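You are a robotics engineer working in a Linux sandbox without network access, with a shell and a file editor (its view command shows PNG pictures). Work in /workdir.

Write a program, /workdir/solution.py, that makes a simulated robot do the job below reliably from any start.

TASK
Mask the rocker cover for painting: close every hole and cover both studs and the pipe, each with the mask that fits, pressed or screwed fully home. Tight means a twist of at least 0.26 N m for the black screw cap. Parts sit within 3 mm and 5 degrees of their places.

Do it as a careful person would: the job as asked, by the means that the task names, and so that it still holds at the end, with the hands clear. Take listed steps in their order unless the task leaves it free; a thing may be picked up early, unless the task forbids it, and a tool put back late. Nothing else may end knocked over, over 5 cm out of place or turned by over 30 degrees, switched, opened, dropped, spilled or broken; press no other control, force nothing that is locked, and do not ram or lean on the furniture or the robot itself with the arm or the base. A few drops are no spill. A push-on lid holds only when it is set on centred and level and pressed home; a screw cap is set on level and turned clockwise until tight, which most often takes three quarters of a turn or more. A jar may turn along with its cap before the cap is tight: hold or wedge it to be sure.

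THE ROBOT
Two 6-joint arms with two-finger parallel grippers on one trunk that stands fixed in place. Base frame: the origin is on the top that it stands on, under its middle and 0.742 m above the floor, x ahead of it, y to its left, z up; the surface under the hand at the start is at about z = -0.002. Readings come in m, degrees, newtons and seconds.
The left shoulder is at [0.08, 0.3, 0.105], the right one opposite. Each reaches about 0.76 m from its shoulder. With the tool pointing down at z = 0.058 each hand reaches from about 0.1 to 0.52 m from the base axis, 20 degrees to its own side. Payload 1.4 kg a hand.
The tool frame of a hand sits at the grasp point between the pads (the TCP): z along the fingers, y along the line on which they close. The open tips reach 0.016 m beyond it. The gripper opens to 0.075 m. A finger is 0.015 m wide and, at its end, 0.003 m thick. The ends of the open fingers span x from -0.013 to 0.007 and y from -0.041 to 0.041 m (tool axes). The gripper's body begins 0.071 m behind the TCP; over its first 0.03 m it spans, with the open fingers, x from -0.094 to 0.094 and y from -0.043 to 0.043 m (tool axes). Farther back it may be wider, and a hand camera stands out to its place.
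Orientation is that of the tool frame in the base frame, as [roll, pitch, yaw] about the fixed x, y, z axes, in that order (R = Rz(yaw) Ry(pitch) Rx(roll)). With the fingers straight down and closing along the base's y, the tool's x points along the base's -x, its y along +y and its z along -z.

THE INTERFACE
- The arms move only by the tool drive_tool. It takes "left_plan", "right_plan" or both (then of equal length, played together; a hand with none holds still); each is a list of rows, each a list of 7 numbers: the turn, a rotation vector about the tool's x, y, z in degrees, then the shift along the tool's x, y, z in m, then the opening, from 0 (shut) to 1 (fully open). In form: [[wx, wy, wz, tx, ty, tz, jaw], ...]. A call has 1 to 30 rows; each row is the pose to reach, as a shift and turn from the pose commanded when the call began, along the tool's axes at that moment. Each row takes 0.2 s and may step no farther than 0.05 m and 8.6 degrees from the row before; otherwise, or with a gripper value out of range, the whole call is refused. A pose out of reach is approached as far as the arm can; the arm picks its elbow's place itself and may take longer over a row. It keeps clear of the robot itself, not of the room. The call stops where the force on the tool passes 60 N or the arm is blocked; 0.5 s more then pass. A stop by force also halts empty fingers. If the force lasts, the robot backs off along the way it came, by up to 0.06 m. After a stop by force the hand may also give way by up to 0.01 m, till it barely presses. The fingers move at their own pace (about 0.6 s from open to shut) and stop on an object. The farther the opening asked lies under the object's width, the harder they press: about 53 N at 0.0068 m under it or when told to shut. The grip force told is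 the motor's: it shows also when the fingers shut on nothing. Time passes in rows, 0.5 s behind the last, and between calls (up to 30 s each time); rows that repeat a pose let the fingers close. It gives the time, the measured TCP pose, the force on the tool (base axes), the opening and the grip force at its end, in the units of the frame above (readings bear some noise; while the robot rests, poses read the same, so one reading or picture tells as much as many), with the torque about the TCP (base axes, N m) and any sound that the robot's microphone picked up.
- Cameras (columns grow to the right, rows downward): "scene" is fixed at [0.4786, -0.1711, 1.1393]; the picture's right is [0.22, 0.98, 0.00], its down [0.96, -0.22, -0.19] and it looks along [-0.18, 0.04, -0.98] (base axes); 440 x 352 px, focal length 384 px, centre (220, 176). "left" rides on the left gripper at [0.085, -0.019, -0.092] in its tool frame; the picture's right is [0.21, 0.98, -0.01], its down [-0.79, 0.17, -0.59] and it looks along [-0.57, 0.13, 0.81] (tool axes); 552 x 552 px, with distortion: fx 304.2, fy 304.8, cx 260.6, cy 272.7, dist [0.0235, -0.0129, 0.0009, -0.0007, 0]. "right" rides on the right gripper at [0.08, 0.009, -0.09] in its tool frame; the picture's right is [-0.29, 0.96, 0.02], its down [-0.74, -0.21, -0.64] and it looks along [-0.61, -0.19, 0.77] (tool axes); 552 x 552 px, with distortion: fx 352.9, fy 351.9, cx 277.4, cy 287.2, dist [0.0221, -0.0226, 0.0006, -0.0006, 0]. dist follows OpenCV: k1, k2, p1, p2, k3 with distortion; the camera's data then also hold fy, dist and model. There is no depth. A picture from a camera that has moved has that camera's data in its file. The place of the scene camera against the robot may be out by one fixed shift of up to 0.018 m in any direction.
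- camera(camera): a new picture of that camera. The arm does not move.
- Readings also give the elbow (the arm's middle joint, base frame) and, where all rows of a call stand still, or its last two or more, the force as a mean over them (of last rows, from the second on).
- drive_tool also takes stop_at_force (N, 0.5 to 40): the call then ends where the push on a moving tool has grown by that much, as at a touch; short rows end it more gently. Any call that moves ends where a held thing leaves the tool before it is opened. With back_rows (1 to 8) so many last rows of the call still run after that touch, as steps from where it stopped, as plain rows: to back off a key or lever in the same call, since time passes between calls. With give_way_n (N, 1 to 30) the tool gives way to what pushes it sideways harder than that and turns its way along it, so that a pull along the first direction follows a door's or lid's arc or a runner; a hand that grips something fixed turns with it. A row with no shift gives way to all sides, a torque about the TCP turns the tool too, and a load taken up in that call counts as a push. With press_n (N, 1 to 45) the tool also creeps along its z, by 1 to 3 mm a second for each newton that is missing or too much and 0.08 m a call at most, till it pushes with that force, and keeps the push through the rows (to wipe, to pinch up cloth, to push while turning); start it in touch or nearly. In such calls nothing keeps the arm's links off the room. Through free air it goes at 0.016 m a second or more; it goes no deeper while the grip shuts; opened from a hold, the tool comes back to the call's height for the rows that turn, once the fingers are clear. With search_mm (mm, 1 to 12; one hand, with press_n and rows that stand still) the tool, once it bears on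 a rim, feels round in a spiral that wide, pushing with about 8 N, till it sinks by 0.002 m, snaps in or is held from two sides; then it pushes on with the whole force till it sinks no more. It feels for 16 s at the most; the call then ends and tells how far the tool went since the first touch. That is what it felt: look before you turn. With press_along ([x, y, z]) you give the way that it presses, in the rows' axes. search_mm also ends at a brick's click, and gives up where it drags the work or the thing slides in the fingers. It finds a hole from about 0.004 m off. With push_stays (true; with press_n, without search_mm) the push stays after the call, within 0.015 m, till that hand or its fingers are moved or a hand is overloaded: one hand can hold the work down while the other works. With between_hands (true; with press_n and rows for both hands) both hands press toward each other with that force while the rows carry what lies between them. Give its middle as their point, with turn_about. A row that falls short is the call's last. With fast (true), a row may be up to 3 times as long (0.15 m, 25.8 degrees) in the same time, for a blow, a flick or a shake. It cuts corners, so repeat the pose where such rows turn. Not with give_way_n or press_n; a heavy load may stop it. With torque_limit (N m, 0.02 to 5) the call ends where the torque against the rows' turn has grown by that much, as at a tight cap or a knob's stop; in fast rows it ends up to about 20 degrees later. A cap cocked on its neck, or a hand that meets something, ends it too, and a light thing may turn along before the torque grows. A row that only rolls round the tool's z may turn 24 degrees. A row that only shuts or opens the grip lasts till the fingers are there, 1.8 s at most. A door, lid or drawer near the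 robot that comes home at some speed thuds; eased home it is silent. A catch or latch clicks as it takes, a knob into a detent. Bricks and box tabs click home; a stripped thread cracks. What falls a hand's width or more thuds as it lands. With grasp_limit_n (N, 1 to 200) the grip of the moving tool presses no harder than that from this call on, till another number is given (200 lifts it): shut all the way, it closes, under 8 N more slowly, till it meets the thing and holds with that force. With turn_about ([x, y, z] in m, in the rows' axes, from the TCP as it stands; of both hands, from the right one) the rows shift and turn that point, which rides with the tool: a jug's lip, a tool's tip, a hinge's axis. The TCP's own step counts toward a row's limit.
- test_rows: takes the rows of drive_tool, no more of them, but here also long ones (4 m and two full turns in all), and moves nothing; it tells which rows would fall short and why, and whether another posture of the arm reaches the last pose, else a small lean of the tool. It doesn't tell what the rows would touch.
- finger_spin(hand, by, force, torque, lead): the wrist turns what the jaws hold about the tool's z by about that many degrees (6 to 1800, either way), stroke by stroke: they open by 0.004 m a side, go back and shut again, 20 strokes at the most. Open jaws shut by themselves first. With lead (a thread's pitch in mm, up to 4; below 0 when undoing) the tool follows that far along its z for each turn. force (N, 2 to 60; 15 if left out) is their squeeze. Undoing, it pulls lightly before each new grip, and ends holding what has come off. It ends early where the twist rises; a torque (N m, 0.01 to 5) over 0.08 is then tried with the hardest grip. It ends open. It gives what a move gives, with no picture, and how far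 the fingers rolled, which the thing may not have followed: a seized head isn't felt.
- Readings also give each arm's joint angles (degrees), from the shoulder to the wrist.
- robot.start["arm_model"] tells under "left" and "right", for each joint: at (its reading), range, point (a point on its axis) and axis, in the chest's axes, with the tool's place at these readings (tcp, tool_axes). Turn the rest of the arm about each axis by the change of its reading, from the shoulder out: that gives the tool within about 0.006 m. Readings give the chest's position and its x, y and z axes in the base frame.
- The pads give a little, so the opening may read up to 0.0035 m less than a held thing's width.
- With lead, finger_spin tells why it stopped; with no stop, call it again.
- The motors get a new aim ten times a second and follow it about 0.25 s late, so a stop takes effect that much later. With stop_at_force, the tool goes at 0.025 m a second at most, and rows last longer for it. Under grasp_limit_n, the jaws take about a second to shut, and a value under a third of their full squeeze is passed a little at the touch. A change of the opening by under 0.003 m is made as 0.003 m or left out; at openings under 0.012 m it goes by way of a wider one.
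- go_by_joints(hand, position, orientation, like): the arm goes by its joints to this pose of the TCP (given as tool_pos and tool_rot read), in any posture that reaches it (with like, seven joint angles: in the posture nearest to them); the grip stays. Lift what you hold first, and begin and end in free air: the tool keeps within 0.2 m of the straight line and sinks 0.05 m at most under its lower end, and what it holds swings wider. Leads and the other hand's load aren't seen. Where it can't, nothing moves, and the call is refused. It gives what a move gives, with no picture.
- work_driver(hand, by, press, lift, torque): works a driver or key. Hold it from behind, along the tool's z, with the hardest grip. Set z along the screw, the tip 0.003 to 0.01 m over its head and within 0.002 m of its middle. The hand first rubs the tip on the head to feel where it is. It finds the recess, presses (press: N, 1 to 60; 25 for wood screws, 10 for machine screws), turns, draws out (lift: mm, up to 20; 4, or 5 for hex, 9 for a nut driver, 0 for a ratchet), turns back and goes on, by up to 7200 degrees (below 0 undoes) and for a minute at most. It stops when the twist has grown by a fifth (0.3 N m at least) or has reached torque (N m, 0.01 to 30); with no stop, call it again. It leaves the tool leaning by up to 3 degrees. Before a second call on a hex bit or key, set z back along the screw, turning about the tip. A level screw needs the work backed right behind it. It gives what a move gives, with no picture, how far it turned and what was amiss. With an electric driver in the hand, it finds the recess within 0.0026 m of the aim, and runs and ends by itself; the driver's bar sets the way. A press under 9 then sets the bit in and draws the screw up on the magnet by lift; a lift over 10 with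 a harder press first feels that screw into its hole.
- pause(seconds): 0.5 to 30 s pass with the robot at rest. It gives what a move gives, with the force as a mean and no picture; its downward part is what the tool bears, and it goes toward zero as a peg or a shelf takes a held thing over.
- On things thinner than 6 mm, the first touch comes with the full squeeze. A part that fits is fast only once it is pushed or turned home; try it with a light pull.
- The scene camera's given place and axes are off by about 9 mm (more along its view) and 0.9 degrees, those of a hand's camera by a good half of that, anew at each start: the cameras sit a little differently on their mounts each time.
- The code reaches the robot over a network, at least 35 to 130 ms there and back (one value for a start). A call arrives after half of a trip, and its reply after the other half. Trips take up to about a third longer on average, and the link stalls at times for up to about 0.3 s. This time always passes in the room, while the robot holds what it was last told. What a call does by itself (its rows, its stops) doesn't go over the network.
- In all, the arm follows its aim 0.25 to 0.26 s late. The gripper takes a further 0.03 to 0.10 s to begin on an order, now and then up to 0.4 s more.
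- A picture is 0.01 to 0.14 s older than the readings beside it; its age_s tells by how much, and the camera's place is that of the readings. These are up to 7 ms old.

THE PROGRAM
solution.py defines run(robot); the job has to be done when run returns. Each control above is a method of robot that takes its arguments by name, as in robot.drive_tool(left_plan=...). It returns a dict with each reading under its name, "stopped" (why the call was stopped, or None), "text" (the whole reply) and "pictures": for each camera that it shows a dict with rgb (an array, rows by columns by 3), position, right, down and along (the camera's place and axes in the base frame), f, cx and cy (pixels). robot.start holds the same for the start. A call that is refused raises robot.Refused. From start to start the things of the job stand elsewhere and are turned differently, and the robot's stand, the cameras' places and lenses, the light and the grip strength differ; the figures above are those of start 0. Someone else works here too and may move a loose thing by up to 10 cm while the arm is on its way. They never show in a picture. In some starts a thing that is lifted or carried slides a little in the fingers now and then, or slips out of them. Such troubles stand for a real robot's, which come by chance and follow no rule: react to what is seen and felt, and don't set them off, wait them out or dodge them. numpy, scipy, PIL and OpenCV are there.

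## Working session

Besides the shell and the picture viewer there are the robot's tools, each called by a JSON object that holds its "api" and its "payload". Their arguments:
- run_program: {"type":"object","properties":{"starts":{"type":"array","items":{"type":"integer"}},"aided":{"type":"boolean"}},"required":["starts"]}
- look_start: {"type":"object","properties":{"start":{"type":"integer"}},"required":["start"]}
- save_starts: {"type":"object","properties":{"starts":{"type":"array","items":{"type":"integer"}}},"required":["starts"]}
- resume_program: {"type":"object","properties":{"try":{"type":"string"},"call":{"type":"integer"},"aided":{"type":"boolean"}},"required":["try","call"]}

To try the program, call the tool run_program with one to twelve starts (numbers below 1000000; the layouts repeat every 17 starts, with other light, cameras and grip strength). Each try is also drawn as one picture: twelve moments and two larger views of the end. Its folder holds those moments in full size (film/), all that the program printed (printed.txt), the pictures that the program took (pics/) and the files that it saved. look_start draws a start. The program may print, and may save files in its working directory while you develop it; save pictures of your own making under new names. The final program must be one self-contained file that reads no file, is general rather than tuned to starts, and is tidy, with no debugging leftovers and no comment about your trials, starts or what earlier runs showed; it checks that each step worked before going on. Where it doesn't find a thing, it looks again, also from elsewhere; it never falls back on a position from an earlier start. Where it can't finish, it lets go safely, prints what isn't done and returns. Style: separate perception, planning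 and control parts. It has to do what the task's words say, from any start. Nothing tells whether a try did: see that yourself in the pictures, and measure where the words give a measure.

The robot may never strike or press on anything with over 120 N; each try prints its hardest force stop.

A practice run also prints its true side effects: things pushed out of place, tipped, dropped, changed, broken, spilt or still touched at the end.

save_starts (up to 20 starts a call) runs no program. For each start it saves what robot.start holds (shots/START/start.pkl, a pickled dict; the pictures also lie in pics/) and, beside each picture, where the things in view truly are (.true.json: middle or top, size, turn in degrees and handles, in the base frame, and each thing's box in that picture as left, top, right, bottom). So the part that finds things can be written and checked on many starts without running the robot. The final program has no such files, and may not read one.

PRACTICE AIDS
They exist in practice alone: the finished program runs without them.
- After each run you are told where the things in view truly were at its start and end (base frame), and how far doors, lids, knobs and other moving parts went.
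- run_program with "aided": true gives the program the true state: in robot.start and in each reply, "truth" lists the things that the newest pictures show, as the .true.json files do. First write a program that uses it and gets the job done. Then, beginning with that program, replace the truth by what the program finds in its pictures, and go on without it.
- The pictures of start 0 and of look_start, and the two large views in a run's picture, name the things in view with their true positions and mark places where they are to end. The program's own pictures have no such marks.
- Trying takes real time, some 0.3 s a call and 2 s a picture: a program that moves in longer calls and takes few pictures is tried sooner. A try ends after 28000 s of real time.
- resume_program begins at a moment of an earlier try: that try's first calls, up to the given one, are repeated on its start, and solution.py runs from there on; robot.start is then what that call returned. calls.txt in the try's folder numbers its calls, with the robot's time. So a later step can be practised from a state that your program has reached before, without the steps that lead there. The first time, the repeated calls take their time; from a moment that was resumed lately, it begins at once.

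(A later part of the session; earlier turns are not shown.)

View /workdir/tmp/a.png

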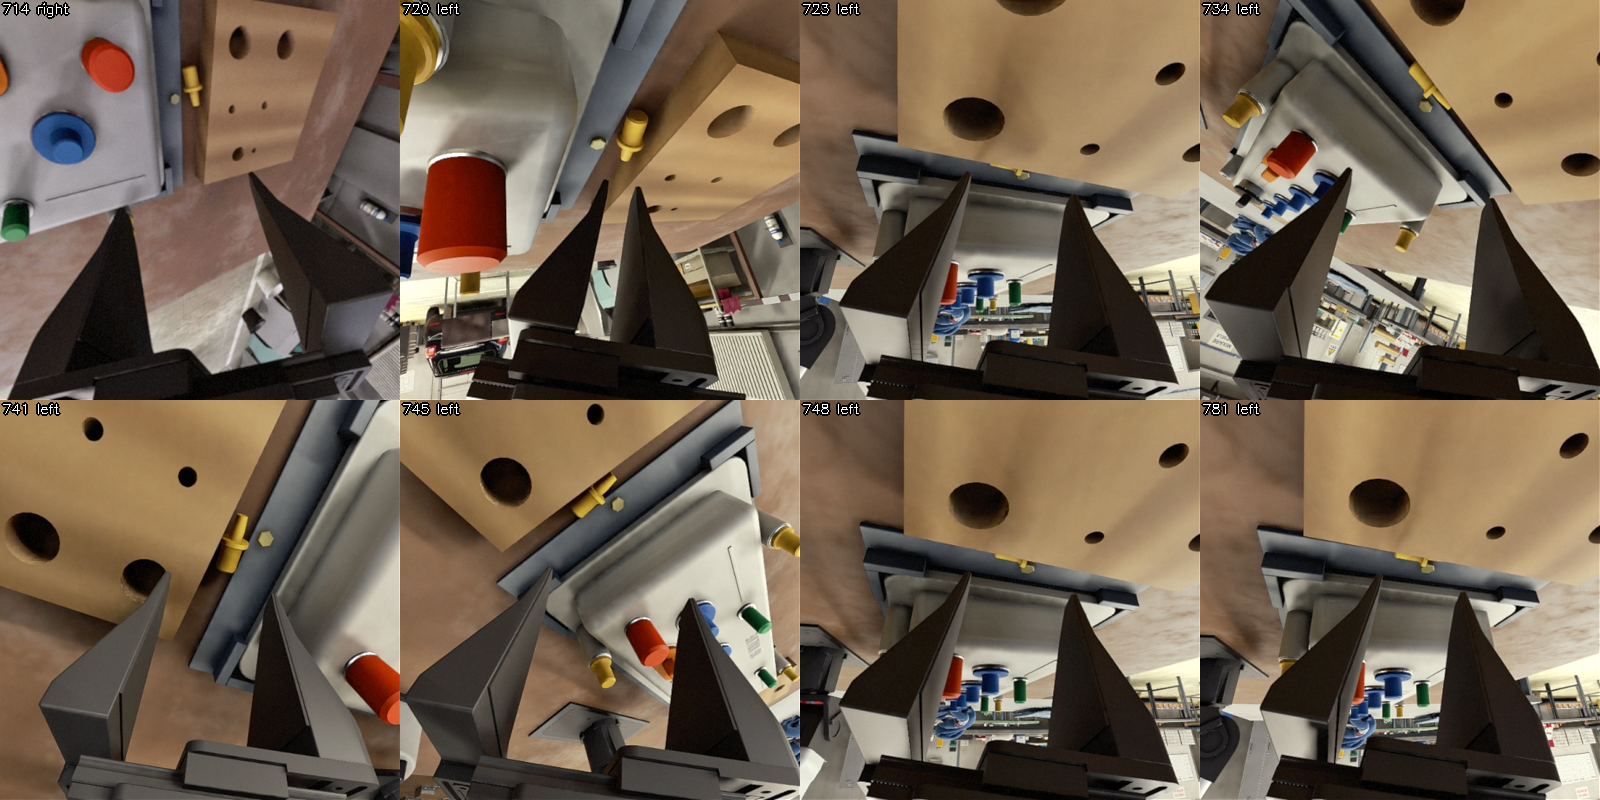

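```bash
cd /workdir && cat src/30_planning.py src/35_grasps.py; grep -n "def in_sight" -A8 src/00_geometry.py; grep -n "def block_corners" -A10 src/00_geometry.py;  grep -n "def block(" -A12 src/00_geometry.py
```

```text
# ======================================================================================
# Planning
# ======================================================================================

ROUTE_MARGIN = 22 * MM
JOINT_MARGIN = 2.5 * DEG
FINGER_GAP = 7 * MM  # between each open finger and a mask
COLLAR_GAP = 4 * MM  # between the fingertips and a mask's collar
APPROACH = 35 * MM  # the straight last part of the way to a grip
HOVER = 14 * MM  # between a mask and its seat before it is lowered
PRESS_FORCE = 48.0
SIDEWAYS = 52 * DEG  # a mask that is held more aslant than this can't be seated
PITCHES = np.arange(-40, 141, 10) * DEG
YAWS = np.arange(0, 360, 10) * DEG


class Setback(Exception):
    """A step could not be planned or did not work."""


class Barred(Setback):
    """There is no way to a posture; a new plan will avoid it."""


def link_balls(model, q):
    """Balls that fill upper arm and forearm."""
    frames = link_frames(model.true_joints(q))
    spans = (0.13, UPPER_ARM), (0.05, FOREARM)
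    links = [np.array([(0, 0, z, 45 * MM) for z in np.linspace(*span, 5)]) for span in spans]
    return np.concatenate([moved_balls(model.base() @ frame, link) for frame, link in zip(frames, links)], -2)


@dataclass
class Space:
    """The room as one arm meets it: blocks, the other arm's and its load's balls, barred postures."""
    model: ArmModel
    blocks: list
    other: np.ndarray
    load: np.ndarray
    barred: list

    def bar_cost(self, q):
        distances = (norm((q - each) * [1, 1, 1, 1, 1, 0.5]) for each in self.barred)
        return sum((8 * np.exp(-(distance / (16 * DEG)) ** 2) for distance in distances), 0 * q[..., 0])

    def hand(self, opening):
        return np.vstack([hand_balls(opening, self.model.mount()[:3, 3]), self.load])

    def balls(self, q, opening):
        return np.concatenate([moved_balls(self.model.tool(q), self.hand(opening)), link_balls(self.model, q)], -2)

    def clearance(self, q, opening):
        """Least free gap round the arm in each of these postures."""
        if not len(q):
            return np.zeros(0)
        balls = self.balls(q, opening)
        gaps = (free_distance(self.blocks, balls) - balls[..., 3]).min(-1)
        gaps = np.minimum(gaps, ball_gaps(balls[:, :-10], balls[:, -10:-5]))
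        return np.minimum(gaps, ball_gaps(balls, self.other)) if len(self.other) else gaps

    def guard_gap(self, q, opening):
        """How far the hand stays outside the guarded zones."""
        balls = moved_balls(self.model.root @ forward(q), self.hand(opening))
        return (corner_distance(*block_distances(GUARDED, balls)).min(-1) - balls[..., 3]).min(-1)

    def guard_cost(self, q, opening):
        return 16 * ramp(-self.guard_gap(q, opening), 0.0, 30 * MM) if len(q) else np.zeros(0)

    def routes(self, start, goal, opening, random):
        """Series of postures that lead from start to goal through free air, best first."""
        def gaps(q):
            return np.minimum(self.clearance(q, opening), self.guard_gap(q, opening))

        ends = gaps(np.array([start, goal])) - 2 * MM
        innermost = min(wrist_radius(start), wrist_radius(goal), 80 * MM) - 20 * MM

        def shortfall(postures):
            legs = zip(postures, postures[1:])
            path = np.vstack([np.linspace(a, b, 2 + int(np.abs(b - a).max() / (2.5 * DEG))) for a, b in legs])
            run = np.r_[0, np.cumsum(norm(np.diff(forward(path)[:, :3, 3], axis=0)))]
            wanted = np.minimum(np.minimum(ends[0] + 0.15 * run, ends[1] + 0.15 * (run[-1] - run)), ROUTE_MARGIN)
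            return (wanted - gaps(path)).max() if wrist_radius(path).min() > innermost else np.inf

        def detours():
            yield []
            for lift, shares in itertools.product((5, 10, 18, 30, 45), ((0.5,), (0.2, 0.8), (0.0, 1.0))):
                upward = np.array([0, -0.7, -0.7, 0, 0, 0]) * lift * DEG
                yield [start + (goal - start) * share + upward for share in shares]
            for _ in range(60):
                yield [end + random.normal([0, -15, -15, 0, 0, 0], 20) * DEG for end in (start, goal)]

        narrow = []
        for detour in detours():
            detour = [np.clip(q, np.maximum(JOINT_LOW, [-3, -3, 0.55, -3, -3, -3]), JOINT_HIGH) for q in detour]
            lack = shortfall([start, *detour, goal])
            if lack <= 0:
                yield [*detour, goal]
            elif lack < ROUTE_MARGIN / 2:
                narrow.append((lack, [*detour, goal]))
        yield from (route for _, route in sorted(narrow, key=lambda entry: entry[0]))


def viewpoints(space, target, opening, random, distances, elevations, margin=25 * MM, count=1500):
    """Postures from which the hand's camera sees a point, clear of the fingers."""
    elevation, azimuth = random.uniform(*elevations, count) * DEG, random.uniform(0, 2 * np.pi, count)
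    cameras = (shift(*target) @ turn("z", azimuth) @ turn("y", np.pi / 2 + elevation)
               @ shift(z=-random.uniform(*distances, count)) @ turn("z", random.uniform(0, 2 * np.pi, count))
               @ turn("y", random.uniform(-12, 12, count) * DEG) @ turn("x", -random.uniform(20, 27, count) * DEG))
    q = space.model.joints(cameras @ inverse(space.model.mount()))
    others = np.array(space.blocks)[corner_distance(*block_distances(space.blocks, target)) > 0]
    q = q[(joint_room(q) > JOINT_MARGIN) & in_sight(others, cameras[:, :3, 3], target, 8 * MM)][:250]
    return q[space.clearance(q, opening) > margin]


def varied_tour(postures, start, count):
    """Some of the postures, as unlike each other as can be, in a short order."""
    chosen = []
    for _ in range(min(count, len(postures))):
        differences = (postures[:, None] - np.array(chosen or [postures.mean(0)])) * [2, 1, 1, 1, 1, 0.6]
        chosen.append(postures[norm(differences).min(1).argmax()])
    tour = [start]
    while chosen:
        tour.append(chosen.pop(norm(np.array(chosen) - tour[-1]).argmin()))
    return tour[1:]


@dataclass
class Grasps:
    """Ways to grip a mask, with the tool's poses in the mask's frame. An index gives some or one."""
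    pose: np.ndarray
    width: np.ndarray
    spin: np.ndarray
    pitch: np.ndarray
    part: np.ndarray
    opening: np.ndarray
    cost: np.ndarray

    def __getitem__(self, index):
        return Grasps(*(values[index] for values in vars(self).values()))

    def priced(self, cost):
        """Those that stay possible with this further cost, cheapest first."""
        total = self.cost + cost
        return replace(self, cost=total)[np.argsort(total)[:np.isfinite(total).sum()]]


def grip_point(kind, hold, width, pitch):
    """Where the pads go: the hold's middle, or nearer the end so that the fingers clear a collar.

    None where there is no such place."""
    if not kind.plug:
        return hold.middle
    brim = np.sqrt(kind.width ** 2 - width ** 2) / 2
    if pitch < 95 * DEG:
        extent = 5 * MM * abs(np.sin(pitch)) + 6 * MM * np.cos(pitch)
    else:
        extent = (6 * MM - brim * np.cos(pitch)) / np.sin(pitch)
    lack = extent - np.abs(kind.head[0][:, 2] - hold.middle[2]).min()
    room = (kind.height - hold.middle[2] if hold.part == TOP else hold.middle[2]) - 2 * MM
    slide = max(min(lack + COLLAR_GAP, room - 1.5 * MM), lack + 1 * MM, 0)
    return hold.middle + UP * (slide if hold.part == TOP else -slide) if slide <= max(room, 0) else None


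def proper_grips(kind):
    """Grips at the mask's holds. A positive pitch turns its free end toward the hand's camera, where it shows well."""
    for hold in kind.holds:
        pitches = PITCHES if hold.part == TOP else PITCHES[PITCHES > 0]
        for (spin, width), pitch in itertools.product(hold.widths, pitches):
            point = grip_point(kind, hold, width, pitch)
            if point is not None:
                pads = shift(*point) @ turn("z", spin) @ turn("y", np.pi * (hold.part == TOP) - pitch)
                cost = (1.5 if pitch > 0 else 4) * pitch ** 2 if hold.part == TOP else 0.5 * (pitch - 80 * DEG) ** 2
                cost += 8 * max(pitch - 100 * DEG, 0) + (width > hold.widths[0][1])
                yield pads, width, spin, pitch, hold.part, cost


def makeshift_grips(kind):
    for spin, side, aside, back in itertools.product(YAWS, (-1, 1), (-2.5, 0, 2.5), (0, 2)):
        pads = shift(*kind.middle + kind.tip) @ turn("z", spin) @ turn("x", side * np.pi / 2)
        yield pads @ shift(aside * MM, 0, -back * MM), kind.height, spin, 0.0, ENDS, abs(aside) + back
    if kind.plug:
        _, across, heights = kind.head[0].T
        for spin, pitch in itertools.product((0.0, np.pi) if kind.is_keyed else YAWS, np.linspace(0, np.pi, 19)):
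            pads = shift(z=heights.mean()) @ turn("z", spin) @ turn("y", np.pi - pitch)
            yield pads, np.ptp(across), spin, pitch, COLLAR, 5.0


def all_grasps(kind):
    pads, width, spin, pitch, part, cost = map(np.array, zip(*proper_grips(kind), *makeshift_grips(kind)))
    return Grasps(pads @ shift(*-PAD_MIDDLE), width, spin, pitch, part, width + 2 * FINGER_GAP, cost)


def posture_cost(q):
    """Low for postures with room in all joints and the tool near upright; infinite if out of reach."""
    room = joint_room(q)
    lean = 1 + np.cos(q[..., 1:4].sum(-1)) * np.cos(q[..., 4])
    cost = 0.8 * np.exp(-np.maximum(room, 0) / (6 * DEG)) + 2 * lean + 0.04 * q[..., 5] ** 2
    return np.where(room > JOINT_MARGIN, cost + reading_doubt(q) / (3 * MM), np.inf)


def crowding_cost(gaps, least):
    """Grows as the gaps close, and steeply where the hand would brush past something."""
    cost = 2.5 * np.exp(-np.maximum(gaps, 0) / (3 * MM)) + np.maximum(-gaps, 0) * 8 / MM
    return np.where(gaps > least, cost, np.inf)


def approach_cost(space, tools, starts, openings, least=0.5 * MM, limit=400):
    """Cost of moving straight from the starts to these tool poses; infinite where it can't be done."""
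    q = space.model.joints(np.array([tools, starts]))
    cost = posture_cost(q).mean(0) + np.nan_to_num(space.bar_cost(q[1]))
    cost[np.argsort(cost)[limit:]] = np.inf
    openings = np.broadcast_to(openings, cost.shape)
    for opening in np.unique(openings):
        gaps = np.full(len(cost), 1.0)
        for share in (0.0, 0.3, 1.0):
            live = np.isfinite(cost) & (openings == opening) & (gaps > least)
            gaps[live] = np.minimum(gaps[live], space.clearance((q[0] + share * (q[1] - q[0]))[live], opening))
        cost += crowding_cost(gaps, least)
        cost[live] += np.maximum(*(space.guard_cost(end[live], opening) for end in q))
    return cost


def pick_grasps(space, kind, pose, brush):
    """The grasps by which this arm can take a resting mask, drawn back where the fingertips would meet its floor."""
    grasps = all_grasps(kind)
    grasps = grasps[(pose @ grasps.pose)[:, 2, 2] < -0.6]
    across, along, ahead, height = (pose @ grasps.pose)[:, 2].T
    end, low, high, thickness = FINGER_SECTIONS[0]
    tips = height + end * ahead + np.minimum(low * across, high * across)
    tips -= np.abs(along) * (grasps.opening / 2 + thickness)
    points = apply(pose, kind.points)
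    lack = max(points[:, 2].min(), top_under(space.blocks, points.mean(0), -5 * MM)) + 2 * MM - tips
    grasps.pose = grasps.pose @ shift(z=np.clip(lack / ahead, -2.5 * MM, 0))
    tools = pose @ grasps.pose
    wide, narrow = (approach_cost(space, tools, tools @ shift(z=-APPROACH), grasps.opening - less, -brush)
                    for less in (0, FINGER_GAP))
    is_tight = narrow + 2.5 < wide
    return replace(grasps, opening=grasps.opening - FINGER_GAP * is_tight).priced(np.minimum(wide, narrow + 2.5))


def press_aim(q, point, force, sideways=(0, 0), twist=0.0):
    """Commanded angles at which the soft joints stay in posture q while a point of the tool presses down."""
    return q + np.r_[sideways, -force, 0, 0, twist] @ jacobian(q, point) / JOINT_STIFFNESS


def press_limit(q, point):
    """The hardest push that the arm can give in this posture."""
    forces = np.arange(PRESS_FORCE + 1)
    aims = q + np.outer(forces, press_aim(q, point, 1.0) - q)
    return np.max(forces[(joint_room(aims) > 0) & (np.abs(aims - q).max(1) < 27 * DEG)], initial=0)


def seating(space, seat, held, opening, near=None):
    """Cost and home pose of the best way to seat a mask that sits at `held` in the tool frame."""
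    homes = seat.home @ turn("z", YAWS[:1] if seat.kind.is_keyed and opening else YAWS)
    tools = homes @ inverse(held)
    q = space.model.joints(tools)
    cost = approach_cost(space, tools, shift(z=seat.kind.depth + HOVER) @ tools, opening, limit=20)
    for index in np.flatnonzero(np.isfinite(cost)):
        cost[index] += 0.12 * (PRESS_FORCE - press_limit(q[index], held[:3, 3]))
        cost[index] += 0.0 if near is None else 0.3 * norm(q[index] - near)
    return cost.min(), homes[cost.argmin()] if np.isfinite(cost.min()) else None


def seating_costs(space, seat, grasps):
    """Cost of seating a mask with each of these grasps; high where that fails if it sits a little askew."""
    costs = {}
    keys = list(zip(grasps.part, grasps.pitch, grasps.spin * (not seat.kind.is_round)))
    askew = shift(*PAD_MIDDLE) @ turn("y", np.array([-2.5, 2.5]) * DEG) @ shift(*-PAD_MIDDLE)
    for key, pose, width in zip(keys, grasps.pose, grasps.width):
        if key[0] == TOP and key[1] < SIDEWAYS and key not in costs:
            low, high = sorted(seating(space, seat, held, width + 2 * FINGER_GAP)[0] for held in askew @ inverse(pose))
            costs[key] = min(high, low + 6)
    return np.array([costs.get(key, np.inf) for key in keys])


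def pressing(space, seat, near):
    """Cost, tool pose and touching point of the best way to press a mask home with shut fingers."""
    options, over_plug = [], shift(*0.7 * seat.home[:3, :3] @ seat.kind.tip)
    for pitch in PITCHES[PITCHES < SIDEWAYS]:
        touch = np.array([np.interp(pitch, [-0.01, 0.01], FINGER_SECTIONS[0, 2:0:-1]), 0, FINGER_SECTIONS[0, 0]])
        held = shift(*touch) @ turn("y", pitch - np.pi) @ shift(z=-seat.kind.height)
        cost, home = seating(space, seat, held, 0.0, near)
        if home is not None:
            options.append((cost + pitch ** 2, over_plug @ home @ inverse(held), touch))
    return min(options, key=lambda option: option[0], default=(np.inf, None, None))


def screwing(space, seat):
    """Tool pose at which to grip a screw cap, and how far to turn it so that it can be gripped again."""
    grasps = all_grasps(seat.kind)
    grasps = grasps[(grasps.part == TOP) & (np.abs(grasps.pitch) < 25 * DEG) & (grasps.width == grasps.width.min())]
    tools = seat.home @ turn("z", -YAWS) @ grasps.pose[:, None]
    flat = tools.reshape(-1, 4, 4)
    free = np.isfinite(approach_cost(space, flat, shift(z=12 * MM) @ flat, grasps.opening[0])).reshape(len(tools), -1)
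    runs = np.cumprod([np.roll(free, -step, 1) for step in range(len(YAWS))], 0).sum(0) - 1
    strokes = [max((step for step in range(run + 1) if runs[:, step].max() >= 3), default=0) for run in runs[:, 0]]
    best = np.argmax(np.minimum(strokes, 6) - 10 * np.abs(grasps.pitch) - 10 * np.equal(strokes, 0))
    return tools[best, 0], YAWS[strokes[best]], free.mean()


def meeting(giver, taker, held, width, grasps, random):
    """Pose in the air at which one arm can pass a mask to the other and the grasp to take it by, or None."""
    givers_hand = moved_balls(inverse(held), hand_balls(width + FINGER_GAP, giver.model.mount()[:3, 3]))
    takers_hand = hand_balls(grasps.opening.min(), taker.model.mount()[:3, 3])
    gaps = ball_gaps(moved_balls(grasps.pose, takers_hand), givers_hand)
    grasps = grasps.priced(2 * crowding_cost(gaps - 2 * MM, 0.0))[:80]
    count = 1500
    places = random.uniform([0.2, -0.12, 0.1], [0.4, 0.12, 0.17], (count, 3))
    outward = np.arctan2(*(places - giver.model.base()[:3, 3]).T[1::-1])
    swing, lean, roll = random.uniform([-50, 10, -115], [50, 80, 115], (count, 3)).T * DEG
    tools = shift(*places.T) @ turn("z", outward) @ turn("y", np.pi - lean) @ turn("x", swing) @ turn("z", roll)
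    giving = approach_cost(giver, tools, tools @ shift(z=-APPROACH), width + 2 * FINGER_GAP, 20 * MM, count)
    poses, giving = (tools @ held)[np.isfinite(giving)], (giving + 8 * places[:, 2])[np.isfinite(giving)]
    tools = poses[:, None] @ grasps.pose
    ends, starts = (taker.model.joints(tools @ shift(z=-back)) for back in (0, APPROACH))
    taking = np.maximum(posture_cost(ends), posture_cost(starts)) + np.nan_to_num(taker.bar_cost(starts))
    cost = giving[:, None] + grasps.cost + taking
    for i, j in zip(*np.unravel_index(np.argsort(cost, axis=None)[:min(60, np.isfinite(cost).sum())], cost.shape)):
        beside = replace(taker, other=giver.balls(giver.model.joints(poses[i] @ inverse(held)), width))
        if beside.clearance(starts[i, j][None], grasps.opening[j]) > 10 * MM:
            return poses[i], grasps[j]
    return None


def grip_of(kind, held):
    """The part by which the fingers hold a mask, and the angle from its axis to theirs."""
    if abs(held[1, 2]) > 0.7:
        return ENDS, 0.0
    is_high = apply(inverse(held), PAD_MIDDLE[None])[0, 2] > kind.height / 2
    return TOP if is_high else FOOT, np.arctan2(-held[0, 2], -held[2, 2])


class Planner:
    """Chooses a mask's way to its seat: straight, from hand to hand, or by way of a better place."""

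    HANDOVER_COST, RELAY_COST = 3.0, 14.0

    def __init__(self, cell):
        self.cell, self.bench = cell, cell.bench
        self.vain_pitches = collections.defaultdict(list)

    def seat_bias(self, arm, seat):
        """Each arm leaves to the other the seats that lie on the other's side."""
        return 8 * INWARD[arm.hand] * (seat.point[1] - self.bench.cover[1, 3]) + seat.failures

    def finishing_costs(self, arm, kind, grasps, without=()):
        """For each grasp, the cost of seating the mask in the handiest seat; higher if it was tried in vain."""
        costs = np.full(len(grasps.cost), np.inf)
        for seat in self.bench.open_seats(kind, without):
            space = self.cell.space(arm, (seat, *without), alone=True)
            costs = np.minimum(costs, seating_costs(space, seat, grasps) + self.seat_bias(arm, seat))
        return costs + 2 * sum(np.abs(grasps.pitch - pitch) < 8 * DEG for pitch in self.vain_pitches[arm, kind])

    def taking_grasps(self, arm, kind, part=TOP, without=()):
        grasps = all_grasps(kind)
        grasps = grasps[grasps.part == part]
        return grasps.priced(self.finishing_costs(arm, kind, grasps, without) if part == TOP else 0.0)

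    def pick(self, kind, pose, without=(), brush=0.0):
        """Cost, arm and grasp of the best way to take a mask at this pose."""
        options, passing = [], {}

        def passing_cost(taker):
            if taker not in passing:
                passing[taker] = np.min(self.taking_grasps(taker, kind, TOP, without).cost, initial=np.inf)
            return self.HANDOVER_COST + passing[taker]

        for arm in self.cell.arms:
            grasps = pick_grasps(self.cell.space(arm, without, alone=True), kind, pose, brush)
            if len(grasps.cost):
                further = self.finishing_costs(arm, kind, grasps, without)
                sideways = (grasps.part == TOP) & (grasps.pitch > SIDEWAYS)
                for is_passed, taker in ((grasps.part == FOOT, self.cell.other(arm)), (sideways, arm)):
                    if is_passed.any():
                        further[is_passed] = passing_cost(taker)
                grasp = grasps.priced(np.minimum(further, self.RELAY_COST))[0]
                options.append((grasp.cost, arm, grasp))
        return min(options, key=lambda option: option[0], default=(np.inf, None, None))

    def seat(self, arm):
        """Seat and home pose for the mask that the arm holds; the pose is None if it reaches none."""
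        options = []
        for seat in self.bench.open_seats(arm.load):
            space = self.cell.space(arm, (seat,), alone=True)
            cost, home = seating(space, seat, arm.held, arm.width + 2 * FINGER_GAP, arm.q)
            options.append((cost + self.seat_bias(arm, seat), seat, home))
        return min(options, key=lambda option: option[0], default=(np.inf, None, None))[1:]

    def handover(self, giver):
        """Where and how to pass on a mask that can't be seated as it is held, or None.

        The other hand takes the free end: the top in order to seat it, or the foot in order to give it back."""
        kind, taker = giver.load, self.cell.other(giver)
        part = grip_of(kind, giver.held)[0]
        if not len(self.taking_grasps(giver if part == TOP else taker, kind).cost):
            return None
        grasps = self.taking_grasps(taker, kind, FOOT if part == TOP else TOP)
        spaces = (self.cell.space(arm, alone=True) for arm in (giver, taker))
        return meeting(*spaces, giver.held, giver.opening, grasps, self.cell.random)

    def resting_place(self, arm, count=12000):
        """Tool pose at which to set the held mask down, upright or lying, so that it can be taken well."""
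        kind, space, random = arm.load, self.cell.space(arm, alone=True), self.cell.random
        pitch = grip_of(kind, arm.held)[1]
        lean = pitch if abs(pitch) < SIDEWAYS else np.clip(pitch - np.sign(pitch) * np.pi / 2, -1, 1)
        attitude = turn("y", np.pi - lean)
        hand = moved_balls(attitude, space.hand(arm.width))
        height = max(-apply(attitude @ arm.held, kind.points)[:, 2].min(), 2 * MM - (hand[:, 2] - hand[:, 3]).min())
        spots = random.uniform([0.1, -0.6, 0.0], [0.55, 0.6, 0.0], (count, 3))
        spots = spots[depth_among(self.bench.surfaces, spots) > 25 * MM]
        spots = spots[block_distances(space.blocks, spots)[0].min(1) > kind.radius + 18 * MM]
        tools = shift(*(spots + height * UP).T) @ turn("z", random.uniform(0, 2 * np.pi, len(spots))) @ attitude
        cost = approach_cost(space, tools, shift(z=APPROACH) @ tools, arm.width + 2 * FINGER_GAP, limit=count)
        tools, cost = tools[np.isfinite(cost)], cost[np.isfinite(cost)]
        if not len(tools):
            raise Setback("no place to set it down")
        reaches = [norm((tools - each.model.base())[:, :2, 3]) for each in self.cell.arms]
        handy = np.concatenate([np.argsort(cost + 25 * np.abs(reach - 0.3))[:3] for reach in reaches])
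        return tools[min(handy, key=lambda index: cost[index] + min(self.pick(kind, tools[index] @ arm.held)[0], 50))]


121:def in_sight(blocks, eyes, target, margin):
122-    """Whether nothing comes within `margin` of the lines of sight; near the target less will do."""
123-    steps = np.arange(15 * MM, 0.15, 10 * MM)
124-    gaps = corner_distance(*block_distances(blocks, target + unit(eyes - target)[:, None] * steps[:, None]))
125-    return (gaps.min(2) > margin * np.minimum(steps / (50 * MM) - 0.4, 1)).all(1)
126-
127-
128-def block_corners(blocks):
129-    return np.array([[(x + a * cos - b * sin, y + a * sin + b * cos, z)
128:def block_corners(blocks):
129-    return np.array([[(x + a * cos - b * sin, y + a * sin + b * cos, z)
130-                      for a, b, z in itertools.product((-half_x, half_x), (-half_y, half_y), (0, top))]
131-                     for x, y, cos, sin, half_x, half_y, top, _ in blocks])
132-
133-
134-def depth_among(blocks, points):
135-    """How far points lie inside the smallest convex area that holds the blocks."""
136-    sides = ConvexHull(np.vstack(block_corners(blocks))[:, :2]).equations
137-    return -(points[..., :2] @ sides[:, :2].T + sides[:, 2]).max(-1)
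138-
89:def block(pose, half_x, half_y, top, rounding=0.0):
90-    """An obstacle that stands on the bench."""
91-    return pose[0, 3], pose[1, 3], pose[0, 0], pose[1, 0], half_x, half_y, top, rounding
92-
93-
94-def column(point, radius, top):
95-    return block(shift(*point[:2]), radius, radius, top, radius)
96-
97-
98-def block_distances(blocks, points):
99-    """Distances (... x blocks) beside and above each block."""
100-    x, y, cos, sin, half_x, half_y, top, rounding = np.array(blocks, np.float32).T
101-    points = points.astype(np.float32)
```

```bash
cd /workdir && sed -n 175,406p src/25_masks.py
```

```text
        merit = change * np.where(is_outer[:, None], outer, inner)
        best = np.arange(len(merit)), merit.argmax(1)
        peak = change * (np.abs(steps - steps[best[1], None]) <= 1)
        places = np.where(is_outer, peak_places(merit), peak_places(peak))
        sharpness = ramp(change[best] - np.percentile(change, 30, axis=1), 0.3, 0.4) * inner[best]
        sureness = np.where(is_outer, np.clip(2 * fall[best] - 0.4, 0, 1), 0.7 * sharpness * (reach < 7))
        return pixels + normals * (steps[0] + 0.5 * places)[:, None], sureness * self.view.shows(pixels)

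    def drawn(self, solids, pose, offset):
        canvas = np.zeros_like(self.view.hidden)
        for solid in solids:
            corners = np.clip(self.view.project(apply(pose, solid)) + offset, -5000, 5000)
            cv2.fillConvexPoly(canvas, cv2.convexHull((8 * corners).round().astype(np.int32)), 1, shift=3)
        return (canvas > 0) & (self.view.hidden == 0)

    def allow_sheen(self, face, pose):
        """Count a flat face as one that may show pale."""
        self.likeness = np.maximum(self.likeness, np.float32(0.5) * self.drawn([face], pose, 0.0))

    def agreement(self, shape, pose, offset):
        """How well the shape at this pose overlaps with what is seen, and how well its edges show."""
        drawn = self.drawn(shape.solids, pose, offset)
        touched = np.isin(self.parts, np.unique(self.parts[drawn])) & self.blob
        missed = touched & ~drawn & ~self.drawn(shape.unsure, pose, offset)
        likeness = self.likeness[drawn]
        overlap = min(np.sum(likeness > 0.3), 2.5 * np.sum(likeness > 0.6)) / max(np.sum(drawn | missed), 1)
        _, pixels, normals, _ = shape.edges(self.view, pose)
        if not len(pixels):
            return 0.0, 0.0
        steps, change, _ = self.profiles(pixels + offset, normals, 3)
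        peak = change[:, np.abs(steps) <= 1].max(1)
        support = (peak - change.min(1)) / (change.max(1) + 0.25) - 0.35
        return overlap, np.sum(support * self.view.shows(pixels + offset)) * EDGE_STEP / np.sqrt(self.blob.sum() + 100)


@dataclass
class Fit:
    pose: np.ndarray
    overlap: float
    merit: float

    @property
    def tilt(self):
        return angle_between(self.pose[:3, 2], UP)


def fit_pose(shape, patches, pose, prior):
    """Fit the shape's edges to the patches. `prior` gives further residuals for a batch of poses.

    Each view may be out sideways by its slack, and its outline may lie a little in or out."""
    centre = shift(*np.vstack(shape.solids).mean(0))
    offsets, stride = np.zeros((len(patches), 3)), pose_spread(4, 15)
    for reach in (12, 10, 8, 6, 4, 3, 3, 3):
        pairs = []
        for patch, offset in zip(patches, offsets):
            points, pixels, normals, is_outer = shape.edges(patch.view, pose)
            if len(points) < 5:
                return Fit(pose, 0.0, 0.0)
            pairs.append((points, normals, is_outer, *patch.crossings(pixels + offset[:2], normals, is_outer, reach)))

        def moved(batch):
            return pose @ centre @ to_pose(batch[..., :6] * stride) @ inverse(centre)

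        def residuals(batch):
            poses, shifted = moved(batch), offsets + batch[:, 6:].reshape(len(batch), -1, 3)
            parts = [batch[:, :6], prior(poses)]
            for n, (patch, (points, normals, is_outer, edges, sureness)) in enumerate(zip(patches, pairs)):
                misses = ((patch.view.project(apply(poses, points)) + shifted[:, n, None, :2] - edges) * normals).sum(2)
                misses += shifted[:, n, 2:] * is_outer
                parts.append(misses * sureness / EDGE_NOISE / np.sqrt(1 + (3 * misses[0] / reach) ** 2))
                parts.append(shifted[:, n] * patch.pixel_size / [patch.slack, patch.slack, EDGE_BIAS])
            return np.hstack(parts)

        step = minimise(residuals, np.zeros(6 + offsets.size), 2)
        pose, offsets = moved(step), offsets + step[6:].reshape(-1, 3)
    overlap, support = np.mean([patch.agreement(shape, pose, offset[:2]) for patch, offset in zip(patches, offsets)], 0)
    return Fit(pose, overlap, overlap + EDGE_WEIGHT * support)


def attitudes(is_round):
    step = 8 if is_round else 15
    tilts = [(azimuth, tilt) for tilt in np.linspace(0, np.pi, 1 + 180 // step)
             for azimuth in np.linspace(0, 2 * np.pi, 1 + int(359 / step * np.sin(tilt)), endpoint=False)]
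    azimuth, tilt = np.transpose(tilts)[..., None]
    spins = np.arange(0, 360, 360 if is_round else 20) * DEG
    return (turn("z", azimuth) @ turn("y", tilt) @ turn("z", spins - azimuth)).reshape(-1, 4, 4)


def likely_poses(shape, is_round, turns, patches, floor, count):
    """Unlike poses on a floor, among these turns, in which the shape's outline suits the patches best."""
    ring, misfit = circle(1, 16), np.zeros(len(turns))
    heights = floor - (turns[:, 2, :3] @ np.vstack(shape.solids).T).min(1)
    for patch in patches:
        contour = np.vstack(cv2.findContours(patch.blob.astype(np.uint8), cv2.RETR_EXTERNAL, cv2.CHAIN_APPROX_NONE)[0])
        rays = patch.view.rays(contour[:, 0].astype(float))
        sight = unit(rays.mean(0))
        axes = np.linalg.svd(sight[None])[2][1:]
        distance = (floor + 12 * MM - patch.view.eye[2]) / min(sight[2], -0.1)
        seen = (rays @ axes.T @ ring.T * distance + patch.pixel_size / 2).astype(np.float32)
        directions = (ring @ axes @ turns[:, :3, :3]).astype(np.float32)
        extents = np.array([(directions @ solid.T.astype(np.float32)).max(2) for solid in shape.solids])
        offsets = (seen.max(0) - extents.max(0)) @ ring * 2 / len(ring)
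        extents += offsets @ ring.T
        gaps = (seen[::1 + len(seen) // 40] - extents[:, :, None]).max(3).min(0)
        misfit += np.minimum(np.abs(gaps), 2.5 * MM).mean(1) + np.abs(seen.max(0) - extents.max(0)).mean(1)
    lines = sight * distance + offsets @ axes
    poses = shift(*(patch.view.eye + lines * ((heights - patch.view.eye[2]) / lines[:, 2])[:, None]).T) @ turns
    chosen = [poses[np.argmin(misfit - turns[:, 2, 2])]]
    for _ in range(count - 1):
        alike = angle_between(turns[:, :3, 2], chosen[-1][:3, 2]) < 20 * DEG
        misfit[alike & (is_round | (angle_between(turns[:, :3, 0], chosen[-1][:3, 0]) < 45 * DEG))] = np.inf
        chosen.append(poses[misfit.argmin()])
    return chosen


def shape_of(kind, is_sunk=False, squash=np.eye(4)):
    """A mask's shape: a plug may be sunk in a hole, and a cap is hollow and may be squashed."""
    if kind.plug:
        return Shape(kind.head, kind.plug) if is_sunk else Shape(kind.solids)
    bore = np.c_[circle(BORE * kind.width / 2, 24), np.zeros(24)]
    return Shape([apply(squash, solid) for solid in kind.head], lines=[apply(squash, bore)])


def end_merit(kind, patch, pose):
    """Whether the end of a cap that faces the camera is hollow or flat as it should be."""
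    facing = unit(patch.view.eye - (pose @ shift(*kind.middle))[:3, 3]) @ pose[:3, 2]
    if kind.plug or abs(facing) < 0.3:
        return 0.0
    rings = [np.c_[circle(share * kind.width, 16), np.full(16, kind.height * (facing > 0))] for share in (0.1, 0.38)]
    inner, outer = np.median(sample(patch.colours, patch.view.project(apply(pose, np.array(rings)))).max(2), 1)
    return -np.sign(facing) * np.clip(0.95 - inner / outer, -0.03, 0.2)


def fit_resting(kind, patches, guesses, floor, is_sunk=False):
    """Fit a mask that rests on a surface at this height, or with its head on the rim of a hole in it."""
    shape, patch = shape_of(kind, is_sunk), patches[-1]
    points = np.vstack(shape.solids)
    centre = shift(z=(points[:, 2].min() + kind.height) / 2)

    def fit_from(pose):
        fit = fit_pose(shape, patches, pose, lambda poses: (apply(poses, points)[..., 2:].min(1) - floor) / (2.5 * MM))
        fit.merit += sum(end_merit(kind, each, fit.pose) for each in patches) + 0.02 * (fit.pose[2, 2] > 0.8)
        fit.merit -= is_sunk * (0.05 + (fit.pose[2, 2] < 0.6))
        return fit

    turns = attitudes(kind.is_round)
    turns = turns[turns[:, 2, 2] > 0.6] if is_sunk else turns
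    guesses = [pose for pose in guesses if abs(apply(pose, points)[:, 2].min() - floor) < 5 * MM]
    guesses += likely_poses(shape, kind.is_round, turns, patches, floor, 4 if is_sunk else 6)
    fits = [fit_from(pose) for pose in guesses]
    for flip, is_mirrored in () if is_sunk else ((0, True), (np.pi, False), (np.pi, True)):
        pose = best_of(fits).pose @ centre @ turn("x", flip)
        if is_mirrored:
            sight = unit(pose[:3, 3] - patch.view.eye)
            pose[:3, :3] = (np.eye(3) - 2 * np.outer(sight, sight)) @ pose[:3, :3] * [1, -1, 1]
        fits.append(fit_from(pose @ inverse(centre)))
    if kind.is_keyed:
        fits.append(fit_from(best_of(fits).pose @ turn("z", np.pi)))
    trace("merits", np.array([(100 * fit.merit, np.arccos(fit.pose[2, 2]) / DEG) for fit in fits]).astype(int)) if VERBOSE else 0  # DEV
    return best_of(fits)


def resting_fits(kind, patches, guesses, floor):
    """A fit for each way to rest at this floor: on it, upright in a hole, or leaning deep in a wide hole."""
    fits = [fit_resting(kind, patches, guesses, floor)]
    if kind.plug and floor > 15 * MM:
        fits.append(fit_resting(kind, patches, guesses, floor, True))
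        if kind.width < 2 * BOARD_HOLES[0, 3]:
            fits.append(fit_resting(kind, patches, guesses, floor - 12 * MM, True))
            for fit, should_lean in zip(fits, (False, False, True)):
                fit.merit -= 0.15 * ((14 * DEG < fit.tilt < 55 * DEG) != should_lean)
    return fits


def best_of(fits):
    return max(fits, key=lambda fit: fit.merit)


def near_to(expected, frame, spread):
    """Prior that keeps a pose near the expected one; `spread` is in the axes of `frame`."""
    return lambda poses: to_twist(inverse(frame) @ poses @ inverse(expected) @ frame) / spread


def held_shape(kind, held, opening, is_sunk=False):
    share = min((opening + 1.5 * MM) / kind.width, 1)
    return shape_of(kind, is_sunk, inverse(held) @ np.diag([1, share, 1, 1]) @ held)


def fit_held(kind, view, tool, held, opening, is_pushed=False):
    """Fit a mask that was last known to sit at `held` in the tool frame.

    It seldom turns in the fingers, so a fit that has it turned must be clearly the better; all the more
    for the keyed mask, whose outline hardly tells its pitch. A plug is gripped too hard for a push to turn it."""
    shape, pad, expected = held_shape(kind, held, opening, is_pushed), tool @ shift(*PAD_MIDDLE), tool @ held
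    patch = Patch(view, kind, apply(expected, kind.middle[None])[0], 6 * MM)
    patch.allow_sheen(kind.points[kind.points[:, 2] == kind.height], expected)
    leeway, turn_cost = ([1, 1, 1, 1, 0.25, 1], 0.5) if kind.is_keyed else (1, 0.2)
    fits = [fit_pose(shape, [patch], expected, near_to(expected, pad, (PUSHED if is_pushed else GRIPPED) * leeway))]
    angles = np.array([0, -18, 18, -36, 36, -60, 60]) * DEG
    for angle in angles[:0 if is_pushed and kind.plug else 3 if fits[0].merit > 1.25 else None]:
        slipped = turned_about(expected, pad[:3, 3], pad[:3, 1] * angle)
        fits.append(fit_pose(shape, [patch], slipped, near_to(slipped, pad, SLIPPED * leeway)))
        fits[-1].merit -= 0.05 + turn_cost * angle_between(fits[-1].pose[:3, 2], expected[:3, 2])
    fit = best_of(fits)
    trace("merits", np.array([(100 * fit.merit, np.arccos(fit.pose[2, 2]) / DEG) for fit in fits]).astype(int)) if VERBOSE else 0  # DEV
    trace("held", kind, shape, fit, [patch], near_to(expected, pad, pose_spread(1, 1))(fit.pose))  # DEV
    return fit


def fit_seated(kind, view, home):
    """Fit a mask that sits in its seat, whether it is down or not."""
    shape = shape_of(kind, True)
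    patch = Patch(view, kind, apply(home, np.vstack(kind.head)).mean(0) + 4 * MM * UP, 8 * MM)
    mouth, spread = home @ shift(z=kind.depth), pose_spread(1, 1) * [0.3, 0.3, 8, 4, 4, 3]
    starts = [shift(z=share * kind.depth) @ home for share in (0.0, 0.5)]
    fit = best_of([fit_pose(shape, [patch], start, near_to(home, mouth, spread)) for start in starts])
    if fit.overlap < 0.9 and not kind.is_screwed:
        for axis in circle(25 * DEG, 6):
            cocked = turned_about(starts[1], mouth[:3, 3], np.r_[axis, 0])
            other = fit_pose(shape, [patch], cocked, near_to(cocked, mouth, 2 * spread))
            fit = best_of([fit, replace(other, merit=other.merit - 0.08)])
    trace("seated", kind, shape, fit, [patch], (fit.pose - home)[:3, 3] / MM)  # DEV
    return fit


def nearest_alike(kind, pose, reference):
    """The pose that looks the same as this one and is turned least against the reference."""
    spins = [0] if kind.is_keyed else np.arange(0, 360, 1 if kind.is_round else 180)
    poses = pose @ turn("z", np.array(spins) * DEG)
    return poses[(poses[:, :3, :3] * reference[:3, :3]).sum((1, 2)).argmax()]
```

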